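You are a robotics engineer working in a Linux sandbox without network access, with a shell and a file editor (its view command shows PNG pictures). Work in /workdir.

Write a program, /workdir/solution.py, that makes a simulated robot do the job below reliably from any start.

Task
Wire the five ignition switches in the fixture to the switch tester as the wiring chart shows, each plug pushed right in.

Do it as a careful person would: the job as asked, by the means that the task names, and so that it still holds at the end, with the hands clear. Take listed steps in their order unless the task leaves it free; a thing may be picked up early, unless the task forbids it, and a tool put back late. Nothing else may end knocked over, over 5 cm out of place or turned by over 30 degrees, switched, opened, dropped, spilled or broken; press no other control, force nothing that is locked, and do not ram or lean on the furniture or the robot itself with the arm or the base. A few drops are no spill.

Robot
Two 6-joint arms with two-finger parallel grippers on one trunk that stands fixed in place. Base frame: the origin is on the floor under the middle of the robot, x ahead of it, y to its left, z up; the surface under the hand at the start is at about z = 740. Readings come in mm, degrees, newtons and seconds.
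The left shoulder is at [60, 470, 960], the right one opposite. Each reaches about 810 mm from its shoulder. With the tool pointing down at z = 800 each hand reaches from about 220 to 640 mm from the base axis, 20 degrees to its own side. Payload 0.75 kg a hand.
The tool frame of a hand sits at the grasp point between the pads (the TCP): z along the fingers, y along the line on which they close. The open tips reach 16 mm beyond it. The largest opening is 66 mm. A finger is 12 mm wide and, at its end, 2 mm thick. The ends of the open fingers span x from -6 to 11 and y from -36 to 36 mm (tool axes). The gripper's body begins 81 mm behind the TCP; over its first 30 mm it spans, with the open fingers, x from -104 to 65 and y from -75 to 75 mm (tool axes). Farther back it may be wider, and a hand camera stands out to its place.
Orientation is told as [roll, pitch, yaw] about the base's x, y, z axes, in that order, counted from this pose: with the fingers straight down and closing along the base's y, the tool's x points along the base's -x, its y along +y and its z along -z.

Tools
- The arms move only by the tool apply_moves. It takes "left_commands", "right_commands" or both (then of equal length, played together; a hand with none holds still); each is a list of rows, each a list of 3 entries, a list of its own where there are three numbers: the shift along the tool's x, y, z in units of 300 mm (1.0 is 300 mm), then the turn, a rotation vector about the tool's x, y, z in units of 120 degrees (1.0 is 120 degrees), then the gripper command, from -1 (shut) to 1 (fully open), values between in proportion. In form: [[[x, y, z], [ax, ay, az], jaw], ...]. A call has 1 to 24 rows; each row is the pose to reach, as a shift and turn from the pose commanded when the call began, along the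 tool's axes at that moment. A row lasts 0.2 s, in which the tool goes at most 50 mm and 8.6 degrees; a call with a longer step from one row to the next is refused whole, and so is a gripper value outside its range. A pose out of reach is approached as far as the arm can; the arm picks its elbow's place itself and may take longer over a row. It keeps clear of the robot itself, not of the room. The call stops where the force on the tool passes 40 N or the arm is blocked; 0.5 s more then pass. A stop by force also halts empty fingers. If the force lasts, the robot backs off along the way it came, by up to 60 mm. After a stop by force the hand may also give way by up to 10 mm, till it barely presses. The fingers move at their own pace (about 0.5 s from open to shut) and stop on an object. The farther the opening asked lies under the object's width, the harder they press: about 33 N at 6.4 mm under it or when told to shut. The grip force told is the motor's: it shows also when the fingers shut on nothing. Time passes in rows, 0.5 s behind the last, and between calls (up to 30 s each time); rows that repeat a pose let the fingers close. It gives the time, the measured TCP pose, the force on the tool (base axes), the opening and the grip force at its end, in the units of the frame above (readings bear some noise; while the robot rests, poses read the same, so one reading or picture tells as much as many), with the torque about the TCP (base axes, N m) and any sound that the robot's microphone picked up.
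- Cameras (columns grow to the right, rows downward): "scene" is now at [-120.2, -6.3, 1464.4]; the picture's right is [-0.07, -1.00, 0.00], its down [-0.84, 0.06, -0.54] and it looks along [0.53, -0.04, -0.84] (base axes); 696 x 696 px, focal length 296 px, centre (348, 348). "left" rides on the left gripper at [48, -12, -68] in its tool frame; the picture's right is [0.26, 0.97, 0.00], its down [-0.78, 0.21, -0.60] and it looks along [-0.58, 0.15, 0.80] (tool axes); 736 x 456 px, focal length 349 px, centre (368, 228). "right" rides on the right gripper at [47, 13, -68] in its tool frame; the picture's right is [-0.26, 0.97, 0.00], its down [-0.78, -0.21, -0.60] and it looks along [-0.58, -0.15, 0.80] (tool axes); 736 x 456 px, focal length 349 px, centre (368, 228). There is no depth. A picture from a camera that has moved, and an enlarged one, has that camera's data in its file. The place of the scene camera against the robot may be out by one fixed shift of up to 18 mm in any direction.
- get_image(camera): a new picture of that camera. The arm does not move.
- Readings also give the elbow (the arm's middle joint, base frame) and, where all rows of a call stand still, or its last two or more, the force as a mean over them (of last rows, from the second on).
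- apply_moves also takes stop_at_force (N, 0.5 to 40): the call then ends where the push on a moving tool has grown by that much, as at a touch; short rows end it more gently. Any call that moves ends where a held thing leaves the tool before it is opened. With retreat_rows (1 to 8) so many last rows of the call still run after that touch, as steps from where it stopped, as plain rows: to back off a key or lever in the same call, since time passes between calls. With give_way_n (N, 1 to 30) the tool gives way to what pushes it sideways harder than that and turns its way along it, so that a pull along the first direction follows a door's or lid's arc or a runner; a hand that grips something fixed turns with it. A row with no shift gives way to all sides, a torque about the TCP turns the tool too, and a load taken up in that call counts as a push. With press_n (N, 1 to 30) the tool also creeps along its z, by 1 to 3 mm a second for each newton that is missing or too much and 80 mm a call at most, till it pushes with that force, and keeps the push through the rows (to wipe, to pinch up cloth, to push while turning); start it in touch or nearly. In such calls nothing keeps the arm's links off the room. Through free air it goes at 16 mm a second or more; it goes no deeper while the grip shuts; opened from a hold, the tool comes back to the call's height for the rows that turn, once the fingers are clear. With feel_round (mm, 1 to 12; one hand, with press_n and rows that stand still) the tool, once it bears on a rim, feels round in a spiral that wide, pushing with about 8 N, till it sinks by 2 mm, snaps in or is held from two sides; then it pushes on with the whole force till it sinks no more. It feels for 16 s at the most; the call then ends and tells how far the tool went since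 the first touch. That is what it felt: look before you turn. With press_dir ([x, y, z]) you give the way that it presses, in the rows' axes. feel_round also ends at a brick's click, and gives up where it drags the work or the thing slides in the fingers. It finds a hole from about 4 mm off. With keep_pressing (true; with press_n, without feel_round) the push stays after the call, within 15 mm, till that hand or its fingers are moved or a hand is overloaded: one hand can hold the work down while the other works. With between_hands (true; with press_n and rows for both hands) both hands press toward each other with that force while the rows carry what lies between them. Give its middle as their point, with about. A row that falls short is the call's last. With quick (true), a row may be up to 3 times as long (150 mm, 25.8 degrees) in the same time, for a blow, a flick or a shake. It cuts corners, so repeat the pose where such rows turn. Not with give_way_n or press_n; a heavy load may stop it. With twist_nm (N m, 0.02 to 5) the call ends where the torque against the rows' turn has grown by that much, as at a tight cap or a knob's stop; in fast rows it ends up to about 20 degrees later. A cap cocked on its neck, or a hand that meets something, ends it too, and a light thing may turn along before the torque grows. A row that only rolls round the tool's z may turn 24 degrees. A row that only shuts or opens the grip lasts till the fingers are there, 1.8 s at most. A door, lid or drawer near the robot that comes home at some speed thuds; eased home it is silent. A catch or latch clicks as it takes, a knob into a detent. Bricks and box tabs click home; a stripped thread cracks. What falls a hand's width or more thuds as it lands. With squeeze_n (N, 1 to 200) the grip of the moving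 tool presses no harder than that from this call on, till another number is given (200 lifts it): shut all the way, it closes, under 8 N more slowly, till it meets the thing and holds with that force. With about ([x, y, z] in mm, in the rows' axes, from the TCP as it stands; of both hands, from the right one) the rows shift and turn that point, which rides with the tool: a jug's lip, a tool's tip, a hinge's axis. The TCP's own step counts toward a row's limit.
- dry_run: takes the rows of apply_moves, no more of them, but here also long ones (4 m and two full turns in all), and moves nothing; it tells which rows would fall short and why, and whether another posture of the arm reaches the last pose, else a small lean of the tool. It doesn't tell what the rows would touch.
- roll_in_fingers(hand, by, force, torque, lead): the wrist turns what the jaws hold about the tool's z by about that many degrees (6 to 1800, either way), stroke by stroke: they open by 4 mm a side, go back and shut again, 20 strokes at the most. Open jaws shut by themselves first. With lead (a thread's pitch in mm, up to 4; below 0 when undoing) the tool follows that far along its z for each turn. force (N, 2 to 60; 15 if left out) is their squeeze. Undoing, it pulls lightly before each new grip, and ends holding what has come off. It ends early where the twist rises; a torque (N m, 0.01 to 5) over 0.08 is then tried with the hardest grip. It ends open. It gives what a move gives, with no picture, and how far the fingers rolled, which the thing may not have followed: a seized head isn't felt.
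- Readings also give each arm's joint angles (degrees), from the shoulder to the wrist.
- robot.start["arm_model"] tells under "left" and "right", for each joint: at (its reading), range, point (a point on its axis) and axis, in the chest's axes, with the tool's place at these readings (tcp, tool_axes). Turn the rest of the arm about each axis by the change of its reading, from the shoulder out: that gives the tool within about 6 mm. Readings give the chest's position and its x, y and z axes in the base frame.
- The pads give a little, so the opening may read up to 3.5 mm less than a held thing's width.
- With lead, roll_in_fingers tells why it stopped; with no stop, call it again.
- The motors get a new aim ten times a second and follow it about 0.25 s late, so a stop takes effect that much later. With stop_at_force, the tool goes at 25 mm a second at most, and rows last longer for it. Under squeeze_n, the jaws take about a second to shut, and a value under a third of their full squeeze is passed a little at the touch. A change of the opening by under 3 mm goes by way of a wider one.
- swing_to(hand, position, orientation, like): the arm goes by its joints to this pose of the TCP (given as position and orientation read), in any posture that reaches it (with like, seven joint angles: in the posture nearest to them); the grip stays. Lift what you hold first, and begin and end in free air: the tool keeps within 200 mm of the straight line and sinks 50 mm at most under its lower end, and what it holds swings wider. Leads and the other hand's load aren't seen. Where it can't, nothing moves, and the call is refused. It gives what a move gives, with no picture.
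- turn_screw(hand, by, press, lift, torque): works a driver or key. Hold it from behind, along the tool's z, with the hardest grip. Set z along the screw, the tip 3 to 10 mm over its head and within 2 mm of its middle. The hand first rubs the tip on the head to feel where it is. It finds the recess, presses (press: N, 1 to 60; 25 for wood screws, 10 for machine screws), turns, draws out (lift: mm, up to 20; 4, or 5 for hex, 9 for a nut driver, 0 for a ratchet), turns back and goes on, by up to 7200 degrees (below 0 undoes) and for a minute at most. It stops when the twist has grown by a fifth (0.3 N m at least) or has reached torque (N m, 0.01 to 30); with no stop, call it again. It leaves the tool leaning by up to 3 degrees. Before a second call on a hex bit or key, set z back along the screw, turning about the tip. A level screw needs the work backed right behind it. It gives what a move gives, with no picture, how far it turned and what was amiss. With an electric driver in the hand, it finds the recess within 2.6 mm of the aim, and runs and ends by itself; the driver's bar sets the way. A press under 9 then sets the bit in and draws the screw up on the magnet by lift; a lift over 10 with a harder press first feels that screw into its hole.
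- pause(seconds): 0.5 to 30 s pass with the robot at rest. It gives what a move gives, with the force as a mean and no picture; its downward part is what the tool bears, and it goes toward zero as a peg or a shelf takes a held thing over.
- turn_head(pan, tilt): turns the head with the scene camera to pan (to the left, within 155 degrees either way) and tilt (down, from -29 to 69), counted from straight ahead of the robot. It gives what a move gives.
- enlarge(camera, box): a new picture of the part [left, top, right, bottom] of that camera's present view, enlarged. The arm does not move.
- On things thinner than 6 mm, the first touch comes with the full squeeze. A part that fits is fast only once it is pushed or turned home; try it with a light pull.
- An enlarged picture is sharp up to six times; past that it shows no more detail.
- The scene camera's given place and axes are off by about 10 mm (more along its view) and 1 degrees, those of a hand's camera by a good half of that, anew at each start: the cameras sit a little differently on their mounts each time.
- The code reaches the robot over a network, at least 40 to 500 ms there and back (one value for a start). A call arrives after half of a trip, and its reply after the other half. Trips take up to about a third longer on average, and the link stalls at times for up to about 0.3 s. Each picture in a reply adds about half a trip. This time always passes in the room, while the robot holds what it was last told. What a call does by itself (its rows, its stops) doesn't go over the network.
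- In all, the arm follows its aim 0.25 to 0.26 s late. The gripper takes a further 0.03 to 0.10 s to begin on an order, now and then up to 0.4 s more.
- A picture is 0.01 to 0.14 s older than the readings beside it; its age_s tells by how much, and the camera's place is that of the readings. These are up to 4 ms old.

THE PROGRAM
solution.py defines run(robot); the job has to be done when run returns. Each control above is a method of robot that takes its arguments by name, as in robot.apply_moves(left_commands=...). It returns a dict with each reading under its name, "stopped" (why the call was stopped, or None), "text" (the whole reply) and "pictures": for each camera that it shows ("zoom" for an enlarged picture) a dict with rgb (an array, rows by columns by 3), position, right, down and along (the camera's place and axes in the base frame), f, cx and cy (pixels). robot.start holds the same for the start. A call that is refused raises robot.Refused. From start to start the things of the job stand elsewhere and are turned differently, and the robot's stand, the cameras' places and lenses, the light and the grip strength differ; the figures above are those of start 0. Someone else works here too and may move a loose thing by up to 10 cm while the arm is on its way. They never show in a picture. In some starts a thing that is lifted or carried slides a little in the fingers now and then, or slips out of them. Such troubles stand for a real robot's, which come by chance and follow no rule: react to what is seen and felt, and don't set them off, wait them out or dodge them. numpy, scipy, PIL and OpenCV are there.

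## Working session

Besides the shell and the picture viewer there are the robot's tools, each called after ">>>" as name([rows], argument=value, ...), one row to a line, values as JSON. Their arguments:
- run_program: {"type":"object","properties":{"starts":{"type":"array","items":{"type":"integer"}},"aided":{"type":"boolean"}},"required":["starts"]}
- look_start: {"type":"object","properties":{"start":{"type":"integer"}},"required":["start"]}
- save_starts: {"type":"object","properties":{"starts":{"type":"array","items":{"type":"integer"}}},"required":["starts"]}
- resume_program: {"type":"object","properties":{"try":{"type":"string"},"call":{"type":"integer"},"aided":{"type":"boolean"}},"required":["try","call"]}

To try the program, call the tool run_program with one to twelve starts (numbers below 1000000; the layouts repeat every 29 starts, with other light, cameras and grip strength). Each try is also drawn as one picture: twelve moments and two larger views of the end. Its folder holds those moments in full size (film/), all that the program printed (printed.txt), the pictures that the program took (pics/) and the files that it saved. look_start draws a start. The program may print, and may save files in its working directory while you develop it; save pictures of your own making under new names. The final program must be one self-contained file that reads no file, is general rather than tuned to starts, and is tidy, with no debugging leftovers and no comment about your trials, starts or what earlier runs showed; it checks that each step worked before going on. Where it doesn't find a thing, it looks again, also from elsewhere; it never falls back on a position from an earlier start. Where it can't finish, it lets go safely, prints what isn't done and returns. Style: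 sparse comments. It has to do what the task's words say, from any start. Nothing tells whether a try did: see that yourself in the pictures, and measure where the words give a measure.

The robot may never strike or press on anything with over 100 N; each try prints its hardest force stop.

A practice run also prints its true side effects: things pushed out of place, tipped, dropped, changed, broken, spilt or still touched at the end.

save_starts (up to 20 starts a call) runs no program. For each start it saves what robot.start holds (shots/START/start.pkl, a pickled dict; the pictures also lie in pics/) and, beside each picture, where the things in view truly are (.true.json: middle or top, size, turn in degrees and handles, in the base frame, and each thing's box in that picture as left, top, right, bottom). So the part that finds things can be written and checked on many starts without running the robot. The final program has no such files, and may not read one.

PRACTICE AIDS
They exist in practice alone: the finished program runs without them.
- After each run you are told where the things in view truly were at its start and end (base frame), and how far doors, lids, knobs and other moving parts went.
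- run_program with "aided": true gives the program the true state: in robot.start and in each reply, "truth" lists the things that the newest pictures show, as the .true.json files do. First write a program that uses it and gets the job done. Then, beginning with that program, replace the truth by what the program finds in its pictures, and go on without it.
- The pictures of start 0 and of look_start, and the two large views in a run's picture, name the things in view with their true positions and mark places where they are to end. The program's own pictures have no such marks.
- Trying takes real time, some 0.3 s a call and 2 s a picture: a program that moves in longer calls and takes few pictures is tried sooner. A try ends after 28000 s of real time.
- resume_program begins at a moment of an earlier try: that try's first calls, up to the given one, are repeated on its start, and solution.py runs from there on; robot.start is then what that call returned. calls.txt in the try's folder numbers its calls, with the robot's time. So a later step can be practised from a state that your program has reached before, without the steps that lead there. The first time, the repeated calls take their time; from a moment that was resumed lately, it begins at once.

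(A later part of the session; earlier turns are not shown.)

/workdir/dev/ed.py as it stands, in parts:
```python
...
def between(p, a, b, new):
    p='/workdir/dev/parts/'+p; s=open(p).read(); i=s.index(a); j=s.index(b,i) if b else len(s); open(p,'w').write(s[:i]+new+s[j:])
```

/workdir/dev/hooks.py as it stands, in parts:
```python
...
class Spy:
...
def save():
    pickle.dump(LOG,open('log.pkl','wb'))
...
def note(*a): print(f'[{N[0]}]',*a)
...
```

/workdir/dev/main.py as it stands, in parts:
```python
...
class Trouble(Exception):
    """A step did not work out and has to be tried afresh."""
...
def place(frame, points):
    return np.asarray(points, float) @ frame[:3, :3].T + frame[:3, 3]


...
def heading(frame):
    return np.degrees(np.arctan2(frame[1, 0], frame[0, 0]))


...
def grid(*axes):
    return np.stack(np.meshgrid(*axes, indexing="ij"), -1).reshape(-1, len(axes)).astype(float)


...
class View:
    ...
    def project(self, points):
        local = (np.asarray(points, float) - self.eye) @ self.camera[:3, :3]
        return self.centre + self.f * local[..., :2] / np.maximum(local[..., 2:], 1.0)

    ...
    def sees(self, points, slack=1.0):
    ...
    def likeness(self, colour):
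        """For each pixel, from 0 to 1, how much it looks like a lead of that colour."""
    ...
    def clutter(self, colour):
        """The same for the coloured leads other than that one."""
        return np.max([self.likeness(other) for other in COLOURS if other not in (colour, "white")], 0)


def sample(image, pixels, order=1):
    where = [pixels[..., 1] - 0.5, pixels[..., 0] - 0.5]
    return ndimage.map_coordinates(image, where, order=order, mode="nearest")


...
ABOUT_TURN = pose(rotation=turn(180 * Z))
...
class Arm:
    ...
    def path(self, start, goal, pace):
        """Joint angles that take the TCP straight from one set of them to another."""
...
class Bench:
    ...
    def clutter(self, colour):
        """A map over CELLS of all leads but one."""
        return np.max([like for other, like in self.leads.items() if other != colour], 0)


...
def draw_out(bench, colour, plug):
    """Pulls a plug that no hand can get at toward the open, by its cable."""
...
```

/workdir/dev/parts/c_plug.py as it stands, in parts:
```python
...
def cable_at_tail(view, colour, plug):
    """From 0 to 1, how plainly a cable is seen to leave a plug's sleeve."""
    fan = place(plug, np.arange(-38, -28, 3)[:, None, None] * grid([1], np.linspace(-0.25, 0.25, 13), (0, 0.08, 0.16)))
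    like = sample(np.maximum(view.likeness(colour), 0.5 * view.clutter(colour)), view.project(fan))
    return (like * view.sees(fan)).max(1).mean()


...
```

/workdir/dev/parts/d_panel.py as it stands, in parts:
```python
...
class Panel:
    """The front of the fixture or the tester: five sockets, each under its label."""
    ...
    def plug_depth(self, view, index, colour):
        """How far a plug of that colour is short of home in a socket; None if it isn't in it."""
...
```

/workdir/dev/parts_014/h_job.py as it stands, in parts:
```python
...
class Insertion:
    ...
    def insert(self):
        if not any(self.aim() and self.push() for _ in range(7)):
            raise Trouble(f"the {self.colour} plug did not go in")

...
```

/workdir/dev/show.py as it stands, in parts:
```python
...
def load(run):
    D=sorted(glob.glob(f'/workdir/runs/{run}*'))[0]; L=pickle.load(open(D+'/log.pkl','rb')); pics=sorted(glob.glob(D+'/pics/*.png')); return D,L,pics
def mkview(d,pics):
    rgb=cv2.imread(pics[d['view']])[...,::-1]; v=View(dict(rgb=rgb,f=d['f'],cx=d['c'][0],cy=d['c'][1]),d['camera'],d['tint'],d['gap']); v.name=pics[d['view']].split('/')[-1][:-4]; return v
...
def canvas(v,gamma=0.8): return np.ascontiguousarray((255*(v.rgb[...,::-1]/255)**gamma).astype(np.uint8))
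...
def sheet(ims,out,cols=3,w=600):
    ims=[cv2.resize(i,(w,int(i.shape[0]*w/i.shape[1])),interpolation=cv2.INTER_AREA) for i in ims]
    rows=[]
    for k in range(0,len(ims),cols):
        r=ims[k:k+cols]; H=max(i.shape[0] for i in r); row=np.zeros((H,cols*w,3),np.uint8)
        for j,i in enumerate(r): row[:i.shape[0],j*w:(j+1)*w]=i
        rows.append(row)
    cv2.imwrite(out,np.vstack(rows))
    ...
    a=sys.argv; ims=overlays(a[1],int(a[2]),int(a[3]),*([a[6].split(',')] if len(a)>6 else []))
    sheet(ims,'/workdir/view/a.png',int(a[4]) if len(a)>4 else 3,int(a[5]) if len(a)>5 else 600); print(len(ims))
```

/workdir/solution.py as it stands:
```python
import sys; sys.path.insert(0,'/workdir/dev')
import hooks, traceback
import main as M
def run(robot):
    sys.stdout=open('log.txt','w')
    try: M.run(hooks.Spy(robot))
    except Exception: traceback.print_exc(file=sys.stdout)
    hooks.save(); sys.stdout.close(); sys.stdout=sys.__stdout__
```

```bash
cd /workdir/dev; cat > hk4.py <<'EOF'
from show import *
import os
from multiprocessing import Pool
M.note=lambda *a:None
# scene-level flips: compare logged plugs_on_bench results with the new direction rule
def one(D):
    rows=[]
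    run=D.split('/')[-1]
    L=pickle.load(open(D+'/log.pkl','rb')); pics=sorted(glob.glob(D+'/pics/*.png'))
    cache={}
    for name,a,k,r,t in L:
        if name=='plugs_on_bench' and a[0]['view'] is not None:
            i=a[0]['view']
            if i not in cache: cache={i:mkview(a[0],pics)}
            v=cache[i]
            for sc,fr in r:
                if sc>0.7:
                    rows.append((run,i,a[1],round(sc,2),fr[:2,3].round(),round(heading(fr)),round(cable_at_tail(v,a[1],fr),2),round(cable_at_tail(v,a[1],fr@ABOUT_TURN),2)))
    return rows
Ds=[D for D in sorted(glob.glob('/workdir/runs/019*')+glob.glob('/workdir/runs/02*')) if os.path.exists(D+'/log.pkl')]
rows=sum(Pool(2).map(one,Ds),[]); pickle.dump(rows,open('hk4.pkl','wb'))
print(len(rows))
for r in rows:
    if r[-1]>r[-2]+0.3: print(*r)
EOF
time python3 hk4.py | head -70
```

```text
1826
019_start37 98 red 0.76 [ 450. -184.] 20 0.43 0.77
019_start37 98 yellow 0.87 [ 432. -204.] 56 0.04 0.5
019_start37 98 white 0.73 [229. 186.] -84 0.0 1.0
019_start37 101 white 0.82 [229. 188.] -92 0.0 1.0
019_start37 195 white 0.85 [ 212. -372.] 92 0.0 1.0
019_start40 100 white 0.83 [ 272. -333.] 108 0.0 1.0
021_start124 125 white 0.9 [230. 185.] -96 0.0 1.0
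021_start124 128 white 0.83 [231. 185.] -92 0.0 1.0
021_start124 143 white 0.9 [231. 185.] -96 0.0 1.0
021_start124 165 white 0.82 [ 214. -370.] 92 0.0 1.0
021_start124 166 white 0.8 [ 214. -370.] 92 0.0 1.0
021_start153 39 white 0.82 [231. 185.] -92 0.01 1.0
021_start153 50 white 0.82 [231. 185.] -92 0.02 1.0
021_start153 61 white 0.81 [231. 185.] -92 0.02 1.0
021_start153 72 white 0.82 [231. 186.] -92 0.01 1.0
021_start153 99 white 0.81 [231. 186.] -92 0.02 1.0
021_start153 141 white 0.84 [ 213. -370.] 92 0.0 1.0
021_start32 75 white 0.7 [ 372. -179.] -80 0.0 1.0
021_start32 89 red 0.85 [323. 101.] 108 0.0 0.5
021_start32 91 white 0.83 [ 400. -282.] 104 0.12 1.0
021_start32 107 red 0.83 [317.  99.] 100 0.0 0.5
021_start32 125 red 0.85 [317.  99.] 100 0.0 0.5
021_start32 128 red 0.76 [318. 101.] -100 0.0 0.59
021_start32 143 red 0.84 [320.  97.] 104 0.0 0.5
021_start32 164 red 0.78 [318.  99.] -104 0.0 1.0
021_start66 31 blue 0.79 [ 440. -217.] 104 0.0 1.0
021_start66 47 blue 0.79 [ 439. -216.] 104 0.0 1.0
021_start66 64 white 0.78 [230. 186.] -92 0.0 1.0
021_start66 82 white 0.8 [230. 186.] -92 0.0 1.0
021_start66 148 white 0.83 [230. 185.] -96 0.0 1.0
021_start66 160 white 0.83 [231. 185.] -92 0.0 1.0
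021_start66 171 white 0.83 [231. 185.] -92 0.0 1.0
021_start66 183 white 0.82 [230. 185.] -92 0.0 1.0
021_start66 195 white 0.81 [230. 186.] -92 0.0 1.0
021_start66 224 white 0.83 [231. 185.] -92 0.0 1.0
021_start95 23 white 0.81 [231. 186.] -92 0.0 1.0
021_start95 41 white 0.83 [231. 186.] -92 0.0 1.0
021_start95 59 white 0.81 [230. 186.] -92 0.0 1.0
021_start95 77 white 0.81 [230. 186.] -92 0.0 1.0
021_start95 95 white 0.84 [229. 186.] -92 0.0 1.0
021_start95 113 white 0.83 [229. 186.] -92 0.0 1.0
021_start95 127 white 0.81 [229. 186.] -92 0.0 1.0
021_start95 145 white 0.82 [230. 186.] -92 0.0 1.0
021_start95 168 white 0.84 [229. 186.] -92 0.0 1.0
021_start95 191 white 0.82 [229. 186.] -96 0.0 1.0
021_start95 258 white 0.72 [ 647. -633.] 156 0.0 1.0
real	4m35.906s
user	8m1.617s
sys	0m4.112s
```

```bash
cd /workdir/dev; cat > hk5.py <<'EOF'
from show import *
import os
from multiprocessing import Pool
M.note=lambda *a:None
# regression of plug_depth on logged check_sockets views
def one(D):
    rows=[]
    run=D.split('/')[-1]
    L=pickle.load(open(D+'/log.pkl','rb')); pics=sorted(glob.glob(D+'/pics/*.png'))
    chart={'red':(0,1),'yellow':(1,0),'green':(2,3),'blue':(3,4),'white':(4,2)}
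    for name,a,k,r,t in L:
        if name=='fit' and a[1]['view'] is not None and a[1]['gap'] is None and a[0]['panel'].get('template') is not None and a[4][2]==0.01:
            d=a[0]['panel']; p=Panel(d['origin']); p.__dict__.update(d); p.moved=inv(p.origin)@r[0]
            v=mkview(a[1],pics); side=int(p.light)
            res={c:p.plug_depth(v,s[side],c) for c,s in chart.items()}
            rows.append((run,a[1]['view'],side,{c[0]:round(x,1) for c,x in res.items() if x is not None}))
    return rows
Ds=[D for D in sorted(glob.glob('/workdir/runs/021_start66')+glob.glob('/workdir/runs/021_start95')+glob.glob('/workdir/runs/021_start153')+glob.glob('/workdir/runs/021_start32'))]
for rows in Pool(2).map(one,Ds):
    for side in (0,1):
        print(rows[0][0],side,' | '.join(f"{r[1]} "+''.join(f'{c}{x}' for c,x in r[3].items()) for r in rows if r[2]==side))
EOF
time python3 hk5.py
```

```text
021_start153 0 15  | 26  | 37 r-0.3 | 48 r-0.3 | 59 r-0.2y-0.1 | 70 r-0.3y-0.2b-0.3 | 81 r-0.2b-0.2 | 86 r-0.3b-0.3 | 97 r-0.2y0.3b-0.4 | 108 r-0.2y0.3g0.2b-0.1 | 119 r-0.2y0.3g0.2b-0.2 | 132 r-0.3y0.2g0.2b-0.4w-0.4 | 150 r-0.3y0.1g0.3b-0.1w-0.5
021_start153 1 16  | 27 r0.6 | 38 r0.4 | 49 r0.2y0.1 | 60 r0.2y0.1 | 71 r0.2y0.1 | 82 r0.2y2.2b0.1 | 87 r0.1y-0.1b0.0 | 98 r-0.0y-0.1b0.1 | 109 r0.1y-0.1b0.0 | 120 r0.1y-0.1g0.7b0.1 | 133 r-0.0y-0.1g0.6b0.1 | 151 r-0.0y-0.1g0.5b0.0w0.2
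021_start32 0 15  | 28  | 32  | 36  | 40  | 51  | 69 b0.1 | 82 b0.1 | 100 b0.1 | 118 b0.1w0.0 | 136 b0.1w-0.0 | 154 b0.1w-0.0 | 174 g0.4b0.1w0.0 | 185 g0.2b0.1w-0.0 | 196 r-0.0g0.3b0.1w-0.0 | 203 r0.0g0.4b0.0w-0.1 | 214 r0.0y0.2g0.3b0.1w-0.0
021_start32 1 16  | 29 y0.4 | 33 y0.4 | 37 y0.4 | 41 y0.4 | 52 y0.4 | 70 y0.4 | 83 y0.3 | 101 y0.3b0.4 | 119 y0.3b0.4 | 137 y0.3b0.4w0.1 | 155 y0.4g0.5b0.4w0.1 | 175 y0.3g0.5b0.4w0.1 | 186 r0.3y0.3g0.5b0.4w0.1 | 197 r0.3y0.4g0.5b0.3w0.1 | 204 r0.3y0.4g0.5b0.4w0.1 | 215 r0.7y0.3g0.5b0.4w0.1
021_start66 0 15  | 26  | 42 r-0.2 | 56 r-0.2 | 74 r-0.2y-0.1 | 92 r-0.2y-0.1b-0.2 | 101 r-0.1y-0.1b-0.1 | 106 r-0.2y-0.1b-0.2 | 115 r-0.2y-0.1b-0.2 | 126 r-0.2y-0.1b-0.4 | 140 r-0.1y0.2b-0.2 | 152 r-0.2y0.2b-0.2 | 163 r-0.2y0.2b-0.3 | 175 r-0.1y0.2b-0.1 | 187 r-0.1y0.3b-0.2 | 205 r-0.2y0.3g0.2b-0.1 | 216 r-0.1y0.3g0.2b-0.2 | 236 r-0.1y0.4g0.3b-0.1w-0.1 | 256 r-0.2y0.4g0.3b-0.1w0.0 | 261 r-0.1y0.4g0.2b-0.1w0.0
021_start66 1 16  | 27 r0.2 | 43 r0.2 | 57 r0.6y-0.1 | 75 r0.3y0.0 | 93 r0.3y-0.0 | 102 r0.3y2.6 | 107 r0.1y0.1 | 116 r0.1y0.1 | 127 r0.3y0.2 | 141 r0.2y0.1b0.4 | 153 r0.1y0.4b0.4 | 164 r0.2y0.4b0.4 | 176 r0.1y0.1b0.4 | 188 r0.2y0.2b0.4 | 206 r0.2y0.1b0.4 | 217 r0.2y0.4g0.7b0.4 | 237 r0.2y0.4g0.7b0.4 | 257 r0.2y0.1g0.8b0.4w0.1 | 262 r0.1y0.1g0.4b0.3w0.1
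021_start95 0 15  | 33  | 51 r0.4 | 69 r0.3 | 87 r0.4y0.3 | 105 r0.4y0.2b0.7 | 119 r0.3y0.2b0.7 | 137 r0.4y0.5b0.7 | 155 r0.4y0.6g0.9b0.6 | 160 r0.4y0.6g0.5b0.7 | 178 r0.4y0.6g0.5b0.7 | 183 r0.4y0.6g0.5b0.7 | 213  | 214 r0.2y0.3g0.8b0.2 | 215 r0.4y0.5g0.6b0.5 | 227 r0.4y0.5g0.7b0.5 | 239 r0.4y0.5g0.7b0.5 | 252 r0.4y0.5g0.8b0.5 | 264 r0.3y0.5g0.8b0.5 | 276 r0.4y0.5g0.7b0.5 | 289 r0.4y0.5g0.7b0.5 | 301 r0.4y0.5g0.6b0.4 | 312 r0.3y0.5g0.7b0.4 | 323 r0.4y0.5g0.8b0.5
021_start95 1 16  | 34 r0.5 | 52 r0.5 | 70 r0.6y0.2 | 88 r0.5y0.2 | 106 r0.5y0.2 | 120 r0.4y0.1 | 138 r0.6y0.0b0.5 | 156 r0.5y0.1b0.5 | 161 r0.6y0.1b0.6 | 179 r0.6y0.1g0.8b0.6 | 184 r0.5y0.1g0.7b0.6 | 216 r0.5y0.2g0.6b0.8 | 228 r0.5y0.2g0.7b0.8 | 240 r0.5y0.2g0.6b0.7 | 253 r0.5y0.2g0.6b0.8 | 265 r0.5y0.2g0.6b0.7 | 277 r0.5y0.2g0.6b0.7 | 290 r0.5y0.2g0.6b0.7 | 302 r0.5y0.2g0.6b0.7 | 313 r0.5y0.2g0.6b0.8 | 324 r0.6y0.2g0.6b0.7
real	2m14.770s
user	4m6.218s
sys	0m0.564s
```

```bash
cd /workdir/dev; cat > hk6.py <<'EOF'
from show import *
M.note=lambda *a:None
items=[('021_start32',89,'red',(323,101)),('021_start32',125,'red',(317,99)),('021_start32',128,'red',(318,101)),('021_start32',164,'red',(318,99)),('019_start37',98,'red',(450,-184)),('019_start37',98,'yellow',(432,-204)),('021_start66',31,'blue',(440,-217)),('021_start95',23,'white',(231,186))]
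ims=[]
for run,i,c,xy in items:
    D,L,pics=load(run)
    for name,a,k,r,t in L:
        if name=='plugs_on_bench' and a[0]['view']==i and a[1]==c:
            v=mkview(a[0],pics); im=canvas(v)
            fr=min((f for s,f in r),key=lambda f:norm(f[:2,3]-xy))
            u=v.project(fr[:3,3]).astype(int); h=50
            crop=cv2.resize(cv2.getRectSubPix(im,(2*h,2*h),(float(u[0]),float(u[1]))),(400,400),interpolation=cv2.INTER_CUBIC)
            w=(v.project(place(fr,[[0,0,0],[35,0,0]]))-u+h)*4
            cv2.arrowedLine(crop,tuple(w[0].astype(int)),tuple(w[1].astype(int)),(255,0,255),1)
            cv2.putText(crop,f'{run[4:]} {i} {c}',(3,15),0,0.5,(0,0,0),1); ims.append(crop); break
sheet(ims,'/workdir/view/a.png',4,380)
EOF
python3 hk6.py
```

```text
(no output)
```

View /workdir/view/a.png

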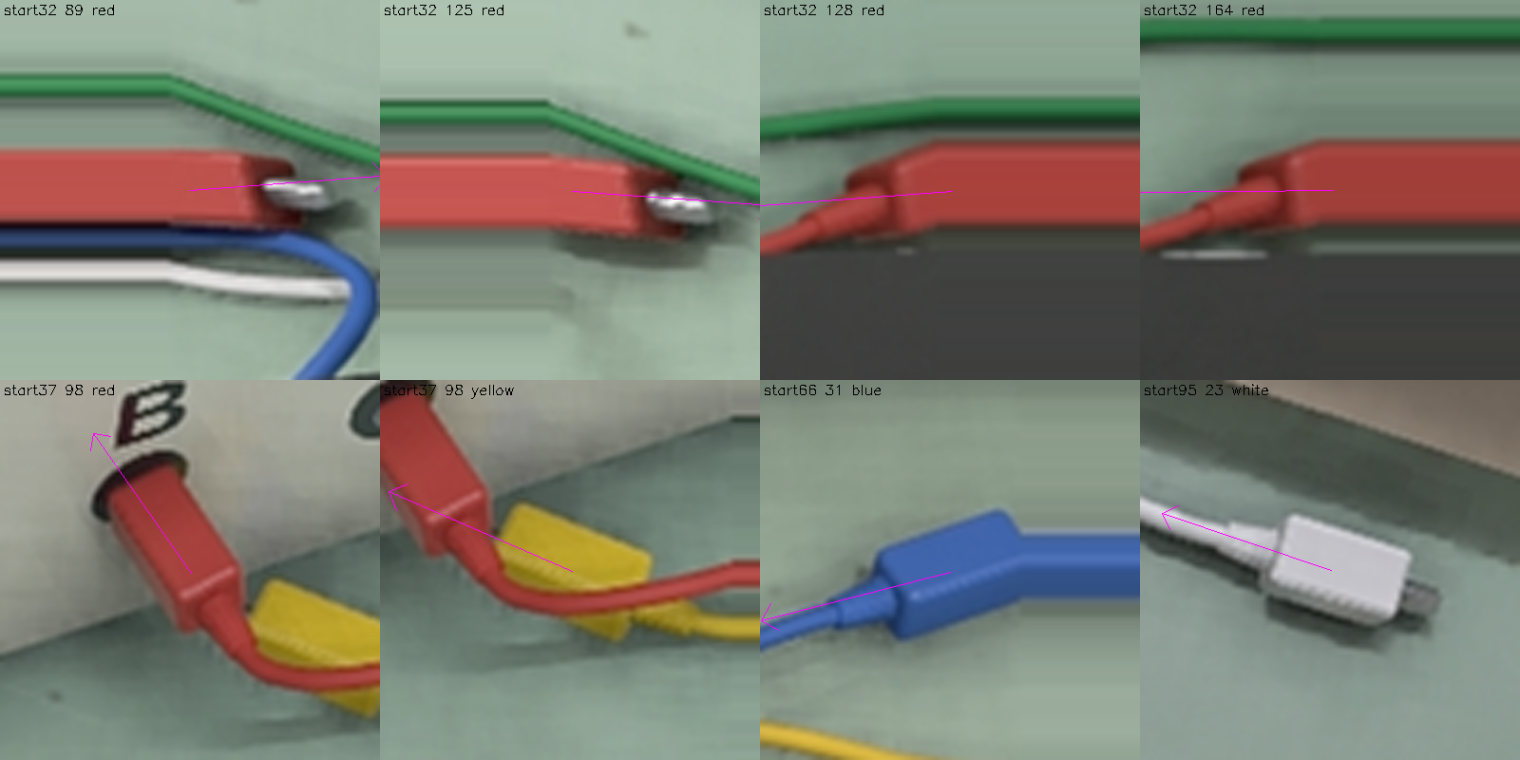

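```bash
cd /workdir/dev; python3 - <<'EOF'
import pickle,numpy as np
rows=pickle.load(open('hk3.pkl','rb'))
for r in rows:
    if r[0]=='lying' and r[5][0]>r[4][0]+0.2: print(*r[1:4],np.round(r[4:],2).tolist())
print()
rr=[r for r in rows if r[0]=='held']
for r in sorted(rr,key=lambda r:r[4][0])[:12]: print(*r[1:4],np.round(r[4:],2).tolist())
EOF
```

```text
019_start40 101 white [[0.34, 0.87], [1.0, 1.0]]
019_start40 102 white [[0.5, 0.9], [1.0, 1.0]]
021_start124 167 white [[0.03, 0.92], [1.0, 0.93]]
021_start124 168 white [[0.15, 0.9], [1.0, 0.77]]
021_start95 194 white [[0.39, 1.0], [1.0, 1.0]]
021_start95 195 white [[0.11, 0.47], [1.0, 1.0]]

021_start95 198 white [[0.0, 1.0], [0.0, 0.99]]
021_start95 202 white [[0.0, 1.0], [0.12, 0.99]]
021_start95 204 white [[0.0, 1.0], [0.0, 0.99]]
021_start95 206 white [[0.0, 1.0], [0.0, 0.99]]
021_start95 208 white [[0.0, 1.0], [0.0, 0.99]]
021_start95 210 white [[0.0, 1.0], [0.0, 0.99]]
021_start95 212 white [[0.0, 1.0], [0.0, 0.99]]
021_start95 200 white [[0.38, 1.0], [0.38, 0.99]]
021_start124 106 blue [[0.5, 0.93], [1.0, 1.0]]
021_start124 108 blue [[0.75, 0.93], [1.0, 1.0]]
016_start2 22 blue [[1.0, 0.96], [1.0, 0.9]]
016_start2 24 blue [[1.0, 0.96], [1.0, 0.88]]
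```

```bash
cd /workdir/dev; python3 - <<'EOF'
from ed import *
between('c_plug.py','def cable_at_tail','def plugs_on_bench','''def cable_at_tail(view, colour, plug, others=0.5):
    """From 0 to 1, how plainly a cable is seen to leave a plug's sleeve. Other leads, which may hide it, count less."""
    rays = grid([1], np.linspace(-0.25, 0.25, 13), (0, 0.08, 0.16))
    fan = place(plug, np.arange(-38, -28, 3)[:, None, None] * rays)
    like = sample(np.maximum(view.likeness(colour), others * view.clutter(colour)), view.project(fan))
    return (like * view.sees(fan)).max(1).mean()


def right_way_round(view, colour, plug):
    """A pin can look like a sleeve, so the cable decides which end is which."""
    turned = plug @ ABOUT_TURN
    if cable_at_tail(view, colour, turned, 0) > cable_at_tail(view, colour, plug) + 0.3:
        note('  FLIP', colour, plug[:3, 3])
        return turned
    return plug


''')
EOF
cat ed.py; sed -n 95,125p parts/c_plug.py; sh build.sh; python3 -c "import main"
```

```text
def sub(p, old, new, count=1):
    p='/workdir/dev/parts/'+p; s=open(p).read(); assert s.count(old)>=1, (p, old); open(p,'w').write(s.replace(old,new,count))
def between(p, a, b, new):
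    p='/workdir/dev/parts/'+p; s=open(p).read(); i=s.index(a); j=s.index(b,i) if b else len(s); open(p,'w').write(s[:i]+new+s[j:])
                       for k in range(3)], axis=0)
        # The sides mirror their surroundings, so the colour may begin some way inside their lower edges.
        near = max(2, 0.5 * scale)
        far = np.where((np.abs(along[:, 0]) > 0.999) & (points[:, 2] < 0), max(2, 2.5 * scale), near)
        inside = np.maximum(sample(like, line - near * ways), sample(like, line - far[:, None, None] * ways))
        inside *= 1 - sample(clutter, line - near * ways)
        outside = sample(like, line + max(2.5, 0.6 * scale) * ways)
        found, height = peaks(change * inside * (1 - 0.8 * outside), offsets)
        good = height > 0.008
        return points[good], (pixels + found[:, None] * normals)[good], normals[good], max(0.12 * scale, 0.4)

    frame, agree = fit_edges(view, start, prior, spread, measure, widths, pivot)
    return frame, len(agree) * spacing


def covered(view, colour, plug):
    """The share of a plug's top that is hidden by other leads."""
    pixels = view.project(place(plug, grid(np.arange(-8, 9), np.arange(-3, 4), [BODY[2]])))
    return np.mean(np.max([sample(view.likeness(other), pixels) for other in COLOURS if other != colour], 0) > 0.5)


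def cable_at_tail(view, colour, plug, others=0.5):
    """From 0 to 1, how plainly a cable is seen to leave a plug's sleeve. Other leads, which may hide it, count less."""
    rays = grid([1], np.linspace(-0.25, 0.25, 13), (0, 0.08, 0.16))
    fan = place(plug, np.arange(-38, -28, 3)[:, None, None] * rays)
    like = sample(np.maximum(view.likeness(colour), others * view.clutter(colour)), view.project(fan))
    return (like * view.sees(fan)).max(1).mean()


def right_way_round(view, colour, plug):
    """A pin can look like a sleeve, so the cable decides which end is which."""
```

```bash
cd /workdir/dev; cat > wrapper.py <<'EOF'
import sys; sys.path.insert(0,'/workdir/dev')
import hooks, traceback, os
import main as M
FORCE=(58,90)
def run(robot):
    sys.stdout=open('log.txt','w')
    print(os.getcwd())
    if any(os.getcwd().endswith('start%d'%s) for s in FORCE):
        f=M.fetch_and_plug_in; n=[0]
        def g(bench,colour,side,plug):
            n[0]+=1
            if n[0] in (1,5,9,12):
                M.draw_out(bench,colour,plug); raise M.Trouble('forced tug')
            return f(bench,colour,side,plug)
        M.fetch_and_plug_in=g
    try: M.run(hooks.Spy(robot))
    except Exception: traceback.print_exc(file=sys.stdout)
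    hooks.save(); sys.stdout.close(); sys.stdout=sys.__stdout__
EOF
cp wrapper.py ../solution.py; ls ../runs/021_start32; head -3 ../runs/021_start32/log.txt
```

```text
calls.txt
film
film.png
log.pkl
log.txt
pics
printed.txt
solution.py
[15]   face 708 362 [ 0. -0. -0.] -0.0
[16]   face 812 452 [0. 0. 0.] -0.0
[18] yellow 1 [ 468.9 -380.2  746.4] -88
```

>>> save_starts(starts=[58,90])

```text
shots/58: start.pkl, pics/000_scene.true.json, pics/000_right.true.json, pics/000_left.true.json
shots/90: start.pkl, pics/000_scene.true.json, pics/000_right.true.json, pics/000_left.true.json
```

```bash
cd /workdir/dev; python3 - <<'EOF'
import pickle
for s in (58,90,0,3):
    st=pickle.load(open(f'/workdir/shots/{s}/start.pkl','rb')); print(s,st['left_position'],st['right_position'],st['pictures']['scene']['position'],st['pictures']['scene']['f'])
EOF
```

```text
58 [310.8, 170.0, 1063.9] [269.8, -103.9, 1078.9] [-119.8    5.5 1464.7] 354.9
90 [346.6, 64.8, 1005.9] [297.1, -193.1, 1127.1] [-127.5   -4.7 1457.9] 260.7
0 [331.1, 123.4, 1006.9] [370.3, -192.8, 1007.8] [-120.2   -6.3 1464.4] 296.1
3 [346.0, 68.0, 1006.1] [290.1, -203.4, 1106.0] [-112.9   -2.2 1471.8] 302.1
```

```bash
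cd /workdir/dev; sed -i "s/^FORCE=.*/FORCE=(354.9,260.7)/; s/if any(os.getcwd().endswith('start%d'%s) for s in FORCE):/if any(abs(robot.start['pictures']['scene']['f']-s)<0.06 for s in FORCE):/" wrapper.py; cp wrapper.py ../solution.py; cat wrapper.py
```

```text
import sys; sys.path.insert(0,'/workdir/dev')
import hooks, traceback, os
import main as M
FORCE=(354.9,260.7)
def run(robot):
    sys.stdout=open('log.txt','w')
    print(os.getcwd())
    if any(abs(robot.start['pictures']['scene']['f']-s)<0.06 for s in FORCE):
        f=M.fetch_and_plug_in; n=[0]
        def g(bench,colour,side,plug):
            n[0]+=1
            if n[0] in (1,5,9,12):
                M.draw_out(bench,colour,plug); raise M.Trouble('forced tug')
            return f(bench,colour,side,plug)
        M.fetch_and_plug_in=g
    try: M.run(hooks.Spy(robot))
    except Exception: traceback.print_exc(file=sys.stdout)
    hooks.save(); sys.stdout.close(); sys.stdout=sys.__stdout__
```

>>> run_program(starts=[58,90,182,211,69,108,61,86])

```text
start 58: the program ran to its end; ended at 2774 s after 1152 calls; force stops 1, the hardest at 40 N; side effects: none; picture: runs/023_start58/film.png
truly, at the start (base frame, mm): red lead middle [388.0, 70.0, 743.0]; red plug middle [382.0, 342.0, 746.0], turned -105.0 degrees; red plug middle [394.0, -201.0, 746.0], turned -41.0 degrees; yellow lead middle [468.0, -81.0, 743.0]; yellow plug middle [493.0, 190.0, 746.0], turned -77.0 degrees; yellow plug middle [442.0, -351.0, 746.0], turned -170.0 degrees; green lead middle [287.0, 65.0, 743.0]; green plug middle [315.0, 334.0, 746.0], turned -153.0 degrees; green plug middle [278.0, -206.0, 746.0], turned -82.0 degrees; blue lead middle [322.0, -15.0, 743.0]; blue plug middle [270.0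, 250.0, 747.0], turned -74.0 degrees; blue plug middle [354.0, -284.0, 746.0], turned -148.0 degrees; white lead middle [436.0, 42.0, 743.0]; white plug middle [446.0, 313.0, 746.0], turned -146.0 degrees; white plug middle [426.0, -230.0, 746.0], turned -51.0 degrees; switch fixture middle [569.0, 186.0, 797.0], turned -88.0 degrees
truly, at the end (base frame, mm): red lead middle [362.0, 89.0, 753.0]; red plug middle [343.0, 305.0, 748.0], turned -140.0 degrees; red plug middle [530.0, -80.0, 780.0], turned 153.0 degrees; yellow lead middle [435.0, 75.0, 760.0]; yellow plug middle [496.0, 27.0, 752.0], turned -143.0 degrees; yellow plug middle [530.0, -30.0, 780.0], turned -92.0 degrees; green lead middle [393.0, -17.0, 752.0]; green plug middle [444.0, 215.0, 746.0], turned 158.0 degrees; green plug middle [530.0, -180.0, 780.0], turned 143.0 degrees; blue lead middle [331.0, -13.0, 744.0]; blue plug middle [269.0, 249.0, 746.0], turned 123.0 degrees; blue plug middle [353.0, -282.0, 746.0], turned 151.0 degrees; white lead middle [404.0, 47.0, 755.0]; white plug middle [495.0, 173.0, 748.0], turned -88.0 degrees; white plug middle [530.0, -130.0, 780.0], turned -90.0 degrees; dial hub middle [383.0, -500.0, 745.0], turned -90.0 degrees

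start 90: the program ran to its end; ended at 907 s after 453 calls; force stops 0; side effects: none; picture: runs/023_start90/film.png
truly, at the start (base frame, mm): red lead middle [375.0, -166.0, 743.0]; red plug middle [335.0, 103.0, 746.0], turned -90.0 degrees; red plug middle [422.0, -434.0, 746.0], turned -48.0 degrees; yellow lead middle [457.0, -110.0, 743.0]; yellow plug middle [443.0, 162.0, 746.0], turned -25.0 degrees; yellow plug middle [471.0, -381.0, 746.0], turned 180.0 degrees; green lead middle [298.0, -98.0, 743.0]; green plug middle [316.0, 173.0, 746.0], turned -167.0 degrees; green plug middle [280.0, -369.0, 746.0], turned -109.0 degrees; blue lead middle [402.0, 72.0, 743.0]; blue plug middle [395.0, 343.0, 746.0], turned 84.0 degrees; blue plug middle [440.0, -194.0, 746.0], turned 164.0 degrees; white lead middle [365.0, -17.0, 744.0]; white plug middle [325.0, 250.0, 746.0], turned -116.0 degrees; white plug middle [402.0, -282.0, 747.0], turned -80.0 degrees; switch fixture middle [526.0, 145.0, 797.0], turned -91.0 degrees
truly, at the end (base frame, mm): red lead middle [372.0, 54.0, 762.0]; red plug middle [470.0, 246.0, 780.0], turned 88.0 degrees; red plug middle [480.0, -130.0, 780.0], turned 162.0 degrees; yellow lead middle [366.0, 36.0, 760.0]; yellow plug middle [469.0, 196.0, 780.0], turned -91.0 degrees; yellow plug middle [480.0, -80.0, 780.0], turned 155.0 degrees; green lead middle [370.0, -41.0, 761.0]; green plug middle [468.0, 146.0, 780.0], turned 26.0 degrees; green plug middle [480.0, -230.0, 780.0], turned 106.0 degrees; blue lead middle [380.0, -76.0, 756.0]; blue plug middle [466.0, 96.0, 780.0], turned 15.0 degrees; blue plug middle [480.0, -279.0, 780.0], turned -91.0 degrees; white lead middle [346.0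, -51.0, 755.0]; white plug middle [465.0, 46.0, 780.0], turned 9.0 degrees; white plug middle [480.0, -180.0, 780.0], turned -159.0 degrees; dial hub middle [333.0, -550.0, 745.0], turned -90.0 degrees

start 182: the program ran to its end; ended at 829 s after 484 calls; force stops 0; side effects: none; picture: runs/023_start182/film.png
truly, at the start (base frame, mm): red lead middle [361.0, -107.0, 744.0]; red plug middle [339.0, 163.0, 746.0], turned 67.0 degrees; red plug middle [402.0, -376.0, 746.0], turned -93.0 degrees; yellow lead middle [392.0, -140.0, 744.0]; yellow plug middle [382.0, 127.0, 747.0], turned -81.0 degrees; yellow plug middle [363.0, -406.0, 746.0], turned 1.0 degrees; green lead middle [288.0, 6.0, 743.0]; green plug middle [328.0, 275.0, 746.0], turned -154.0 degrees; green plug middle [248.0, -263.0, 746.0], turned -78.0 degrees; blue lead middle [414.0, 57.0, 744.0]; blue plug middle [428.0, 327.0, 746.0], turned 30.0 degrees; blue plug middle [441.0, -209.0, 747.0], turned -67.0 degrees; white lead middle [224.0, -82.0, 743.0]; white plug middle [226.0, 190.0, 746.0], turned -144.0 degrees; white plug middle [221.0, -354.0, 746.0], turned -50.0 degrees; switch fixture middle [498.0, 120.0, 797.0], turned -92.0 degrees
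truly, at the end (base frame, mm): red lead middle [356.0, 44.0, 754.0]; red plug middle [443.0, 222.0, 780.0], turned -14.0 degrees; red plug middle [480.0, -130.0, 780.0], turned 149.0 degrees; yellow lead middle [360.0, -7.0, 755.0]; yellow plug middle [441.0, 171.0, 780.0], turned 69.0 degrees; yellow plug middle [480.0, -80.0, 780.0], turned 73.0 degrees; green lead middle [350.0, -55.0, 757.0]; green plug middle [440.0, 122.0, 780.0], turned 22.0 degrees; green plug middle [480.0, -230.0, 780.0], turned 144.0 degrees; blue lead middle [354.0, -98.0, 759.0]; blue plug middle [438.0, 72.0, 780.0], turned 23.0 degrees; blue plug middle [481.0, -280.0, 780.0], turned -89.0 degrees; white lead middle [325.0, -81.0, 757.0]; white plug middle [436.0, 22.0, 780.0], turned -9.0 degrees; white plug middle [480.0, -180.0, 779.0], turned 170.0 degrees; dial hub middle [333.0, -550.0, 745.0], turned -90.0 degrees

start 211: the program ran to its end; ended at 1168 s after 626 calls; force stops 0; side effects: none; picture: runs/023_start211/film.png
truly, at the start (base frame, mm): red lead middle [361.0, -107.0, 744.0]; red plug middle [339.0, 163.0, 746.0], turned 67.0 degrees; red plug middle [402.0, -376.0, 746.0], turned -93.0 degrees; yellow lead middle [392.0, -140.0, 744.0]; yellow plug middle [382.0, 127.0, 747.0], turned -81.0 degrees; yellow plug middle [363.0, -406.0, 746.0], turned 1.0 degrees; green lead middle [288.0, 6.0, 743.0]; green plug middle [328.0, 275.0, 746.0], turned -154.0 degrees; green plug middle [248.0, -263.0, 746.0], turned -78.0 degrees; blue lead middle [414.0, 57.0, 744.0]; blue plug middle [428.0, 327.0, 746.0], turned -53.0 degrees; blue plug middle [441.0, -209.0, 747.0], turned -67.0 degrees; white lead middle [224.0, -82.0, 743.0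]; white plug middle [226.0, 190.0, 746.0], turned -144.0 degrees; white plug middle [221.0, -354.0, 746.0], turned -50.0 degrees; switch fixture middle [498.0, 120.0, 797.0], turned -92.0 degrees
truly, at the end (base frame, mm): red lead middle [356.0, 41.0, 755.0]; red plug middle [443.0, 222.0, 780.0], turned -1.0 degrees; red plug middle [480.0, -130.0, 780.0], turned 160.0 degrees; yellow lead middle [407.0, -32.0, 764.0]; yellow plug middle [441.0, 170.0, 780.0], turned 78.0 degrees; yellow plug middle [481.0, -80.0, 780.0], turned 81.0 degrees; green lead middle [351.0, -55.0, 756.0]; green plug middle [440.0, 122.0, 779.0], turned 11.0 degrees; green plug middle [480.0, -230.0, 779.0], turned 179.0 degrees; blue lead middle [384.0, -73.0, 761.0]; blue plug middle [438.0, 72.0, 780.0], turned -159.0 degrees; blue plug middle [480.0, -279.0, 780.0], turned -90.0 degrees; white lead middle [326.0, -81.0, 756.0]; white plug middle [436.0, 22.0, 779.0], turned 0.0 degrees; white plug middle [480.0, -180.0, 780.0], turned 155.0 degrees; dial hub middle [333.0, -550.0, 745.0], turned -90.0 degrees

start 69: the program ran to its end; ended at 799 s after 416 calls; force stops 0; side effects: none; picture: runs/023_start69/film.png
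truly, at the start (base frame, mm): red lead middle [358.0, -113.0, 743.0]; red plug middle [333.0, 157.0, 746.0], turned -66.0 degrees; red plug middle [387.0, -383.0, 746.0], turned -27.0 degrees; yellow lead middle [445.0, -107.0, 743.0]; yellow plug middle [437.0, 165.0, 746.0], turned -13.0 degrees; yellow plug middle [457.0, -378.0, 746.0], turned 125.0 degrees; green lead middle [332.0, -181.0, 744.0]; green plug middle [368.0, 87.0, 747.0], turned -102.0 degrees; green plug middle [310.0, -451.0, 746.0], turned 87.0 degrees; blue lead middle [454.0, 23.0, 743.0]; blue plug middle [434.0, 294.0, 746.0], turned 86.0 degrees; blue plug middle [467.0, -249.0, 746.0], turned 97.0 degrees; white lead middle [289.0, -31.0, 743.0]; white plug middle [301.0, 241.0, 746.0], turned -146.0 degrees; white plug middle [278.0, -302.0, 746.0], turned -52.0 degrees; switch fixture middle [515.0, 148.0, 797.0], turned -86.0 degrees
truly, at the end (base frame, mm): red lead middle [364.0, 48.0, 756.0]; red plug middle [449.0, 243.0, 780.0], turned 93.0 degrees; red plug middle [480.0, -130.0, 780.0], turned 122.0 degrees; yellow lead middle [357.0, 13.0, 756.0]; yellow plug middle [453.0, 193.0, 780.0], turned 60.0 degrees; yellow plug middle [480.0, -81.0, 780.0], turned -147.0 degrees; green lead middle [367.0, -42.0, 759.0]; green plug middle [456.0, 143.0, 780.0], turned 44.0 degrees; green plug middle [480.0, -230.0, 780.0], turned 91.0 degrees; blue lead middle [384.0, -73.0, 757.0]; blue plug middle [460.0, 93.0, 780.0], turned 74.0 degrees; blue plug middle [480.0, -280.0, 780.0], turned -88.0 degrees; white lead middle [340.0, -69.0, 758.0]; white plug middle [464.0, 44.0, 780.0], turned 83.0 degrees; white plug middle [480.0, -180.0, 780.0], turned 119.0 degrees; dial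 hub middle [333.0, -550.0, 745.0], turned -90.0 degrees

start 108: the program ran to its end; ended at 1030 s after 432 calls; force stops 0; side effects: none; picture: runs/023_start108/film.png
truly, at the start (base frame, mm): red lead middle [455.0, -143.0, 744.0]; red plug middle [400.0, 119.0, 746.0], turned 55.0 degrees; red plug middle [507.0, -408.0, 746.0], turned -24.0 degrees; yellow lead middle [374.0, -75.0, 743.0]; yellow plug middle [358.0, 196.0, 746.0], turned -21.0 degrees; yellow plug middle [390.0, -347.0, 746.0], turned 179.0 degrees; green lead middle [292.0, -75.0, 744.0]; green plug middle [256.0, 194.0, 746.0], turned -110.0 degrees; green plug middle [329.0, -344.0, 746.0], turned -35.0 degrees; blue lead middle [447.0, 42.0, 743.0]; blue plug middle [443.0, 312.0, 746.0], turned -64.0 degrees; blue plug middle [448.0, -229.0, 746.0], turned -96.0 degrees; white lead middle [283.0, 3.0, 743.0]; white plug middle [277.0, 274.0, 746.0], turned -112.0 degrees; white plug middle [284.0, -267.0, 746.0], turned -100.0 degrees; switch tester middle [538.0, -180.0, 797.0], turned -90.0 degrees
truly, at the end (base frame, mm): red lead middle [364.0, 26.0, 757.0]; red plug middle [452.0, 220.0, 780.0], turned 46.0 degrees; red plug middle [481.0, -130.0, 780.0], turned 128.0 degrees; yellow lead middle [357.0, 17.0, 754.0]; yellow plug middle [454.0, 170.0, 780.0], turned -77.0 degrees; yellow plug middle [480.0, -80.0, 780.0], turned 166.0 degrees; green lead middle [356.0, -59.0, 759.0]; green plug middle [456.0, 120.0, 779.0], turned 1.0 degrees; green plug middle [481.0, -230.0, 780.0], turned 104.0 degrees; blue lead middle [375.0, -81.0, 755.0]; blue plug middle [458.0, 70.0, 780.0], turned 72.0 degrees; blue plug middle [480.0, -280.0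, 779.0], turned -91.0 degrees; white lead middle [336.0, -80.0, 757.0]; white plug middle [459.0, 20.0, 779.0], turned 8.0 degrees; white plug middle [480.0, -180.0, 779.0], turned 171.0 degrees; dial hub middle [333.0, -550.0, 745.0], turned -90.0 degrees

start 61: the program ran to its end; ended at 696 s after 370 calls; force stops 0; side effects: none; picture: runs/023_start61/film.png
truly, at the start (base frame, mm): red lead middle [375.0, -166.0, 743.0]; red plug middle [335.0, 103.0, 746.0], turned -90.0 degrees; red plug middle [422.0, -434.0, 746.0], turned -48.0 degrees; yellow lead middle [457.0, -110.0, 743.0]; yellow plug middle [443.0, 162.0, 746.0], turned -25.0 degrees; yellow plug middle [471.0, -381.0, 746.0], turned 180.0 degrees; green lead middle [298.0, -98.0, 743.0]; green plug middle [316.0, 173.0, 746.0], turned -167.0 degrees; green plug middle [280.0, -369.0, 746.0], turned -109.0 degrees; blue lead middle [402.0, 72.0, 743.0]; blue plug middle [395.0, 343.0, 746.0], turned 84.0 degrees; blue plug middle [440.0, -194.0, 746.0], turned 164.0 degrees; white lead middle [365.0, -17.0, 744.0]; white plug middle [325.0, 250.0, 746.0], turned -116.0 degrees; white plug middle [402.0, -282.0, 747.0], turned -80.0 degrees; switch fixture middle [526.0, 145.0, 797.0], turned -91.0 degrees
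truly, at the end (base frame, mm): red lead middle [372.0, 56.0, 760.0]; red plug middle [470.0, 246.0, 779.0], turned 67.0 degrees; red plug middle [480.0, -130.0, 780.0], turned 157.0 degrees; yellow lead middle [368.0, 24.0, 762.0]; yellow plug middle [469.0, 196.0, 780.0], turned -91.0 degrees; yellow plug middle [480.0, -80.0, 780.0], turned -151.0 degrees; green lead middle [368.0, -48.0, 763.0]; green plug middle [468.0, 146.0, 780.0], turned 36.0 degrees; green plug middle [480.0, -230.0, 779.0], turned 104.0 degrees; blue lead middle [382.0, -76.0, 757.0]; blue plug middle [467.0, 96.0, 780.0], turned 33.0 degrees; blue plug middle [480.0, -280.0, 780.0], turned -91.0 degrees; white lead middle [355.0, -38.0, 758.0]; white plug middle [466.0, 46.0, 780.0], turned 46.0 degrees; white plug middle [480.0, -180.0, 780.0], turned -90.0 degrees; dial hub middle [333.0, -550.0, 745.0], turned -90.0 degrees

start 86: the program ran to its end; ended at 815 s after 456 calls; force stops 0; side effects: none; picture: runs/023_start86/film.png
truly, at the start (base frame, mm): red lead middle [300.0, -130.0, 743.0]; red plug middle [375.0, 89.0, 747.0], turned -151.0 degrees; red plug middle [343.0, -391.0, 746.0], turned -37.0 degrees; yellow lead middle [430.0, -21.0, 743.0]; yellow plug middle [439.0, 250.0, 750.0], turned 177.0 degrees; yellow plug middle [423.0, -293.0, 746.0], turned 26.0 degrees; green lead middle [348.0, 23.0, 743.0]; green plug middle [332.0, 292.0, 746.0], turned -91.0 degrees; green plug middle [360.0, -245.0, 746.0], turned 13.0 degrees; blue lead middle [422.0, 80.0, 743.0]; blue plug middle [442.0, 351.0, 746.0], turned -63.0 degrees; blue plug middle [401.0, -191.0, 746.0], turned -119.0 degrees; white lead middle [234.0, -95.0, 743.0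]; white plug middle [223.0, 176.0, 746.0], turned -142.0 degrees; white plug middle [245.0, -367.0, 746.0], turned -47.0 degrees; switch fixture middle [527.0, 130.0, 797.0], turned -86.0 degrees
truly, at the end (base frame, mm): red lead middle [371.0, 26.0, 757.0]; red plug middle [462.0, 226.0, 780.0], turned 54.0 degrees; red plug middle [480.0, -130.0, 780.0], turned -178.0 degrees; yellow lead middle [361.0, 4.0, 757.0]; yellow plug middle [466.0, 176.0, 779.0], turned -11.0 degrees; yellow plug middle [480.0, -80.0, 780.0], turned 93.0 degrees; green lead middle [366.0, -49.0, 755.0]; green plug middle [469.0, 127.0, 779.0], turned 9.0 degrees; green plug middle [480.0, -230.0, 780.0], turned 99.0 degrees; blue lead middle [384.0, -77.0, 755.0]; blue plug middle [472.0, 77.0, 780.0], turned 42.0 degrees; blue plug middle [480.0, -280.0, 780.0], turned 91.0 degrees; white lead middle [344.0, -82.0, 757.0]; white plug middle [476.0, 27.0, 779.0], turned -52.0 degrees; white plug middle [480.0, -180.0, 780.0], turned 115.0 degrees; dial hub middle [333.0, -550.0, 745.0], turned -90.0 degrees
```

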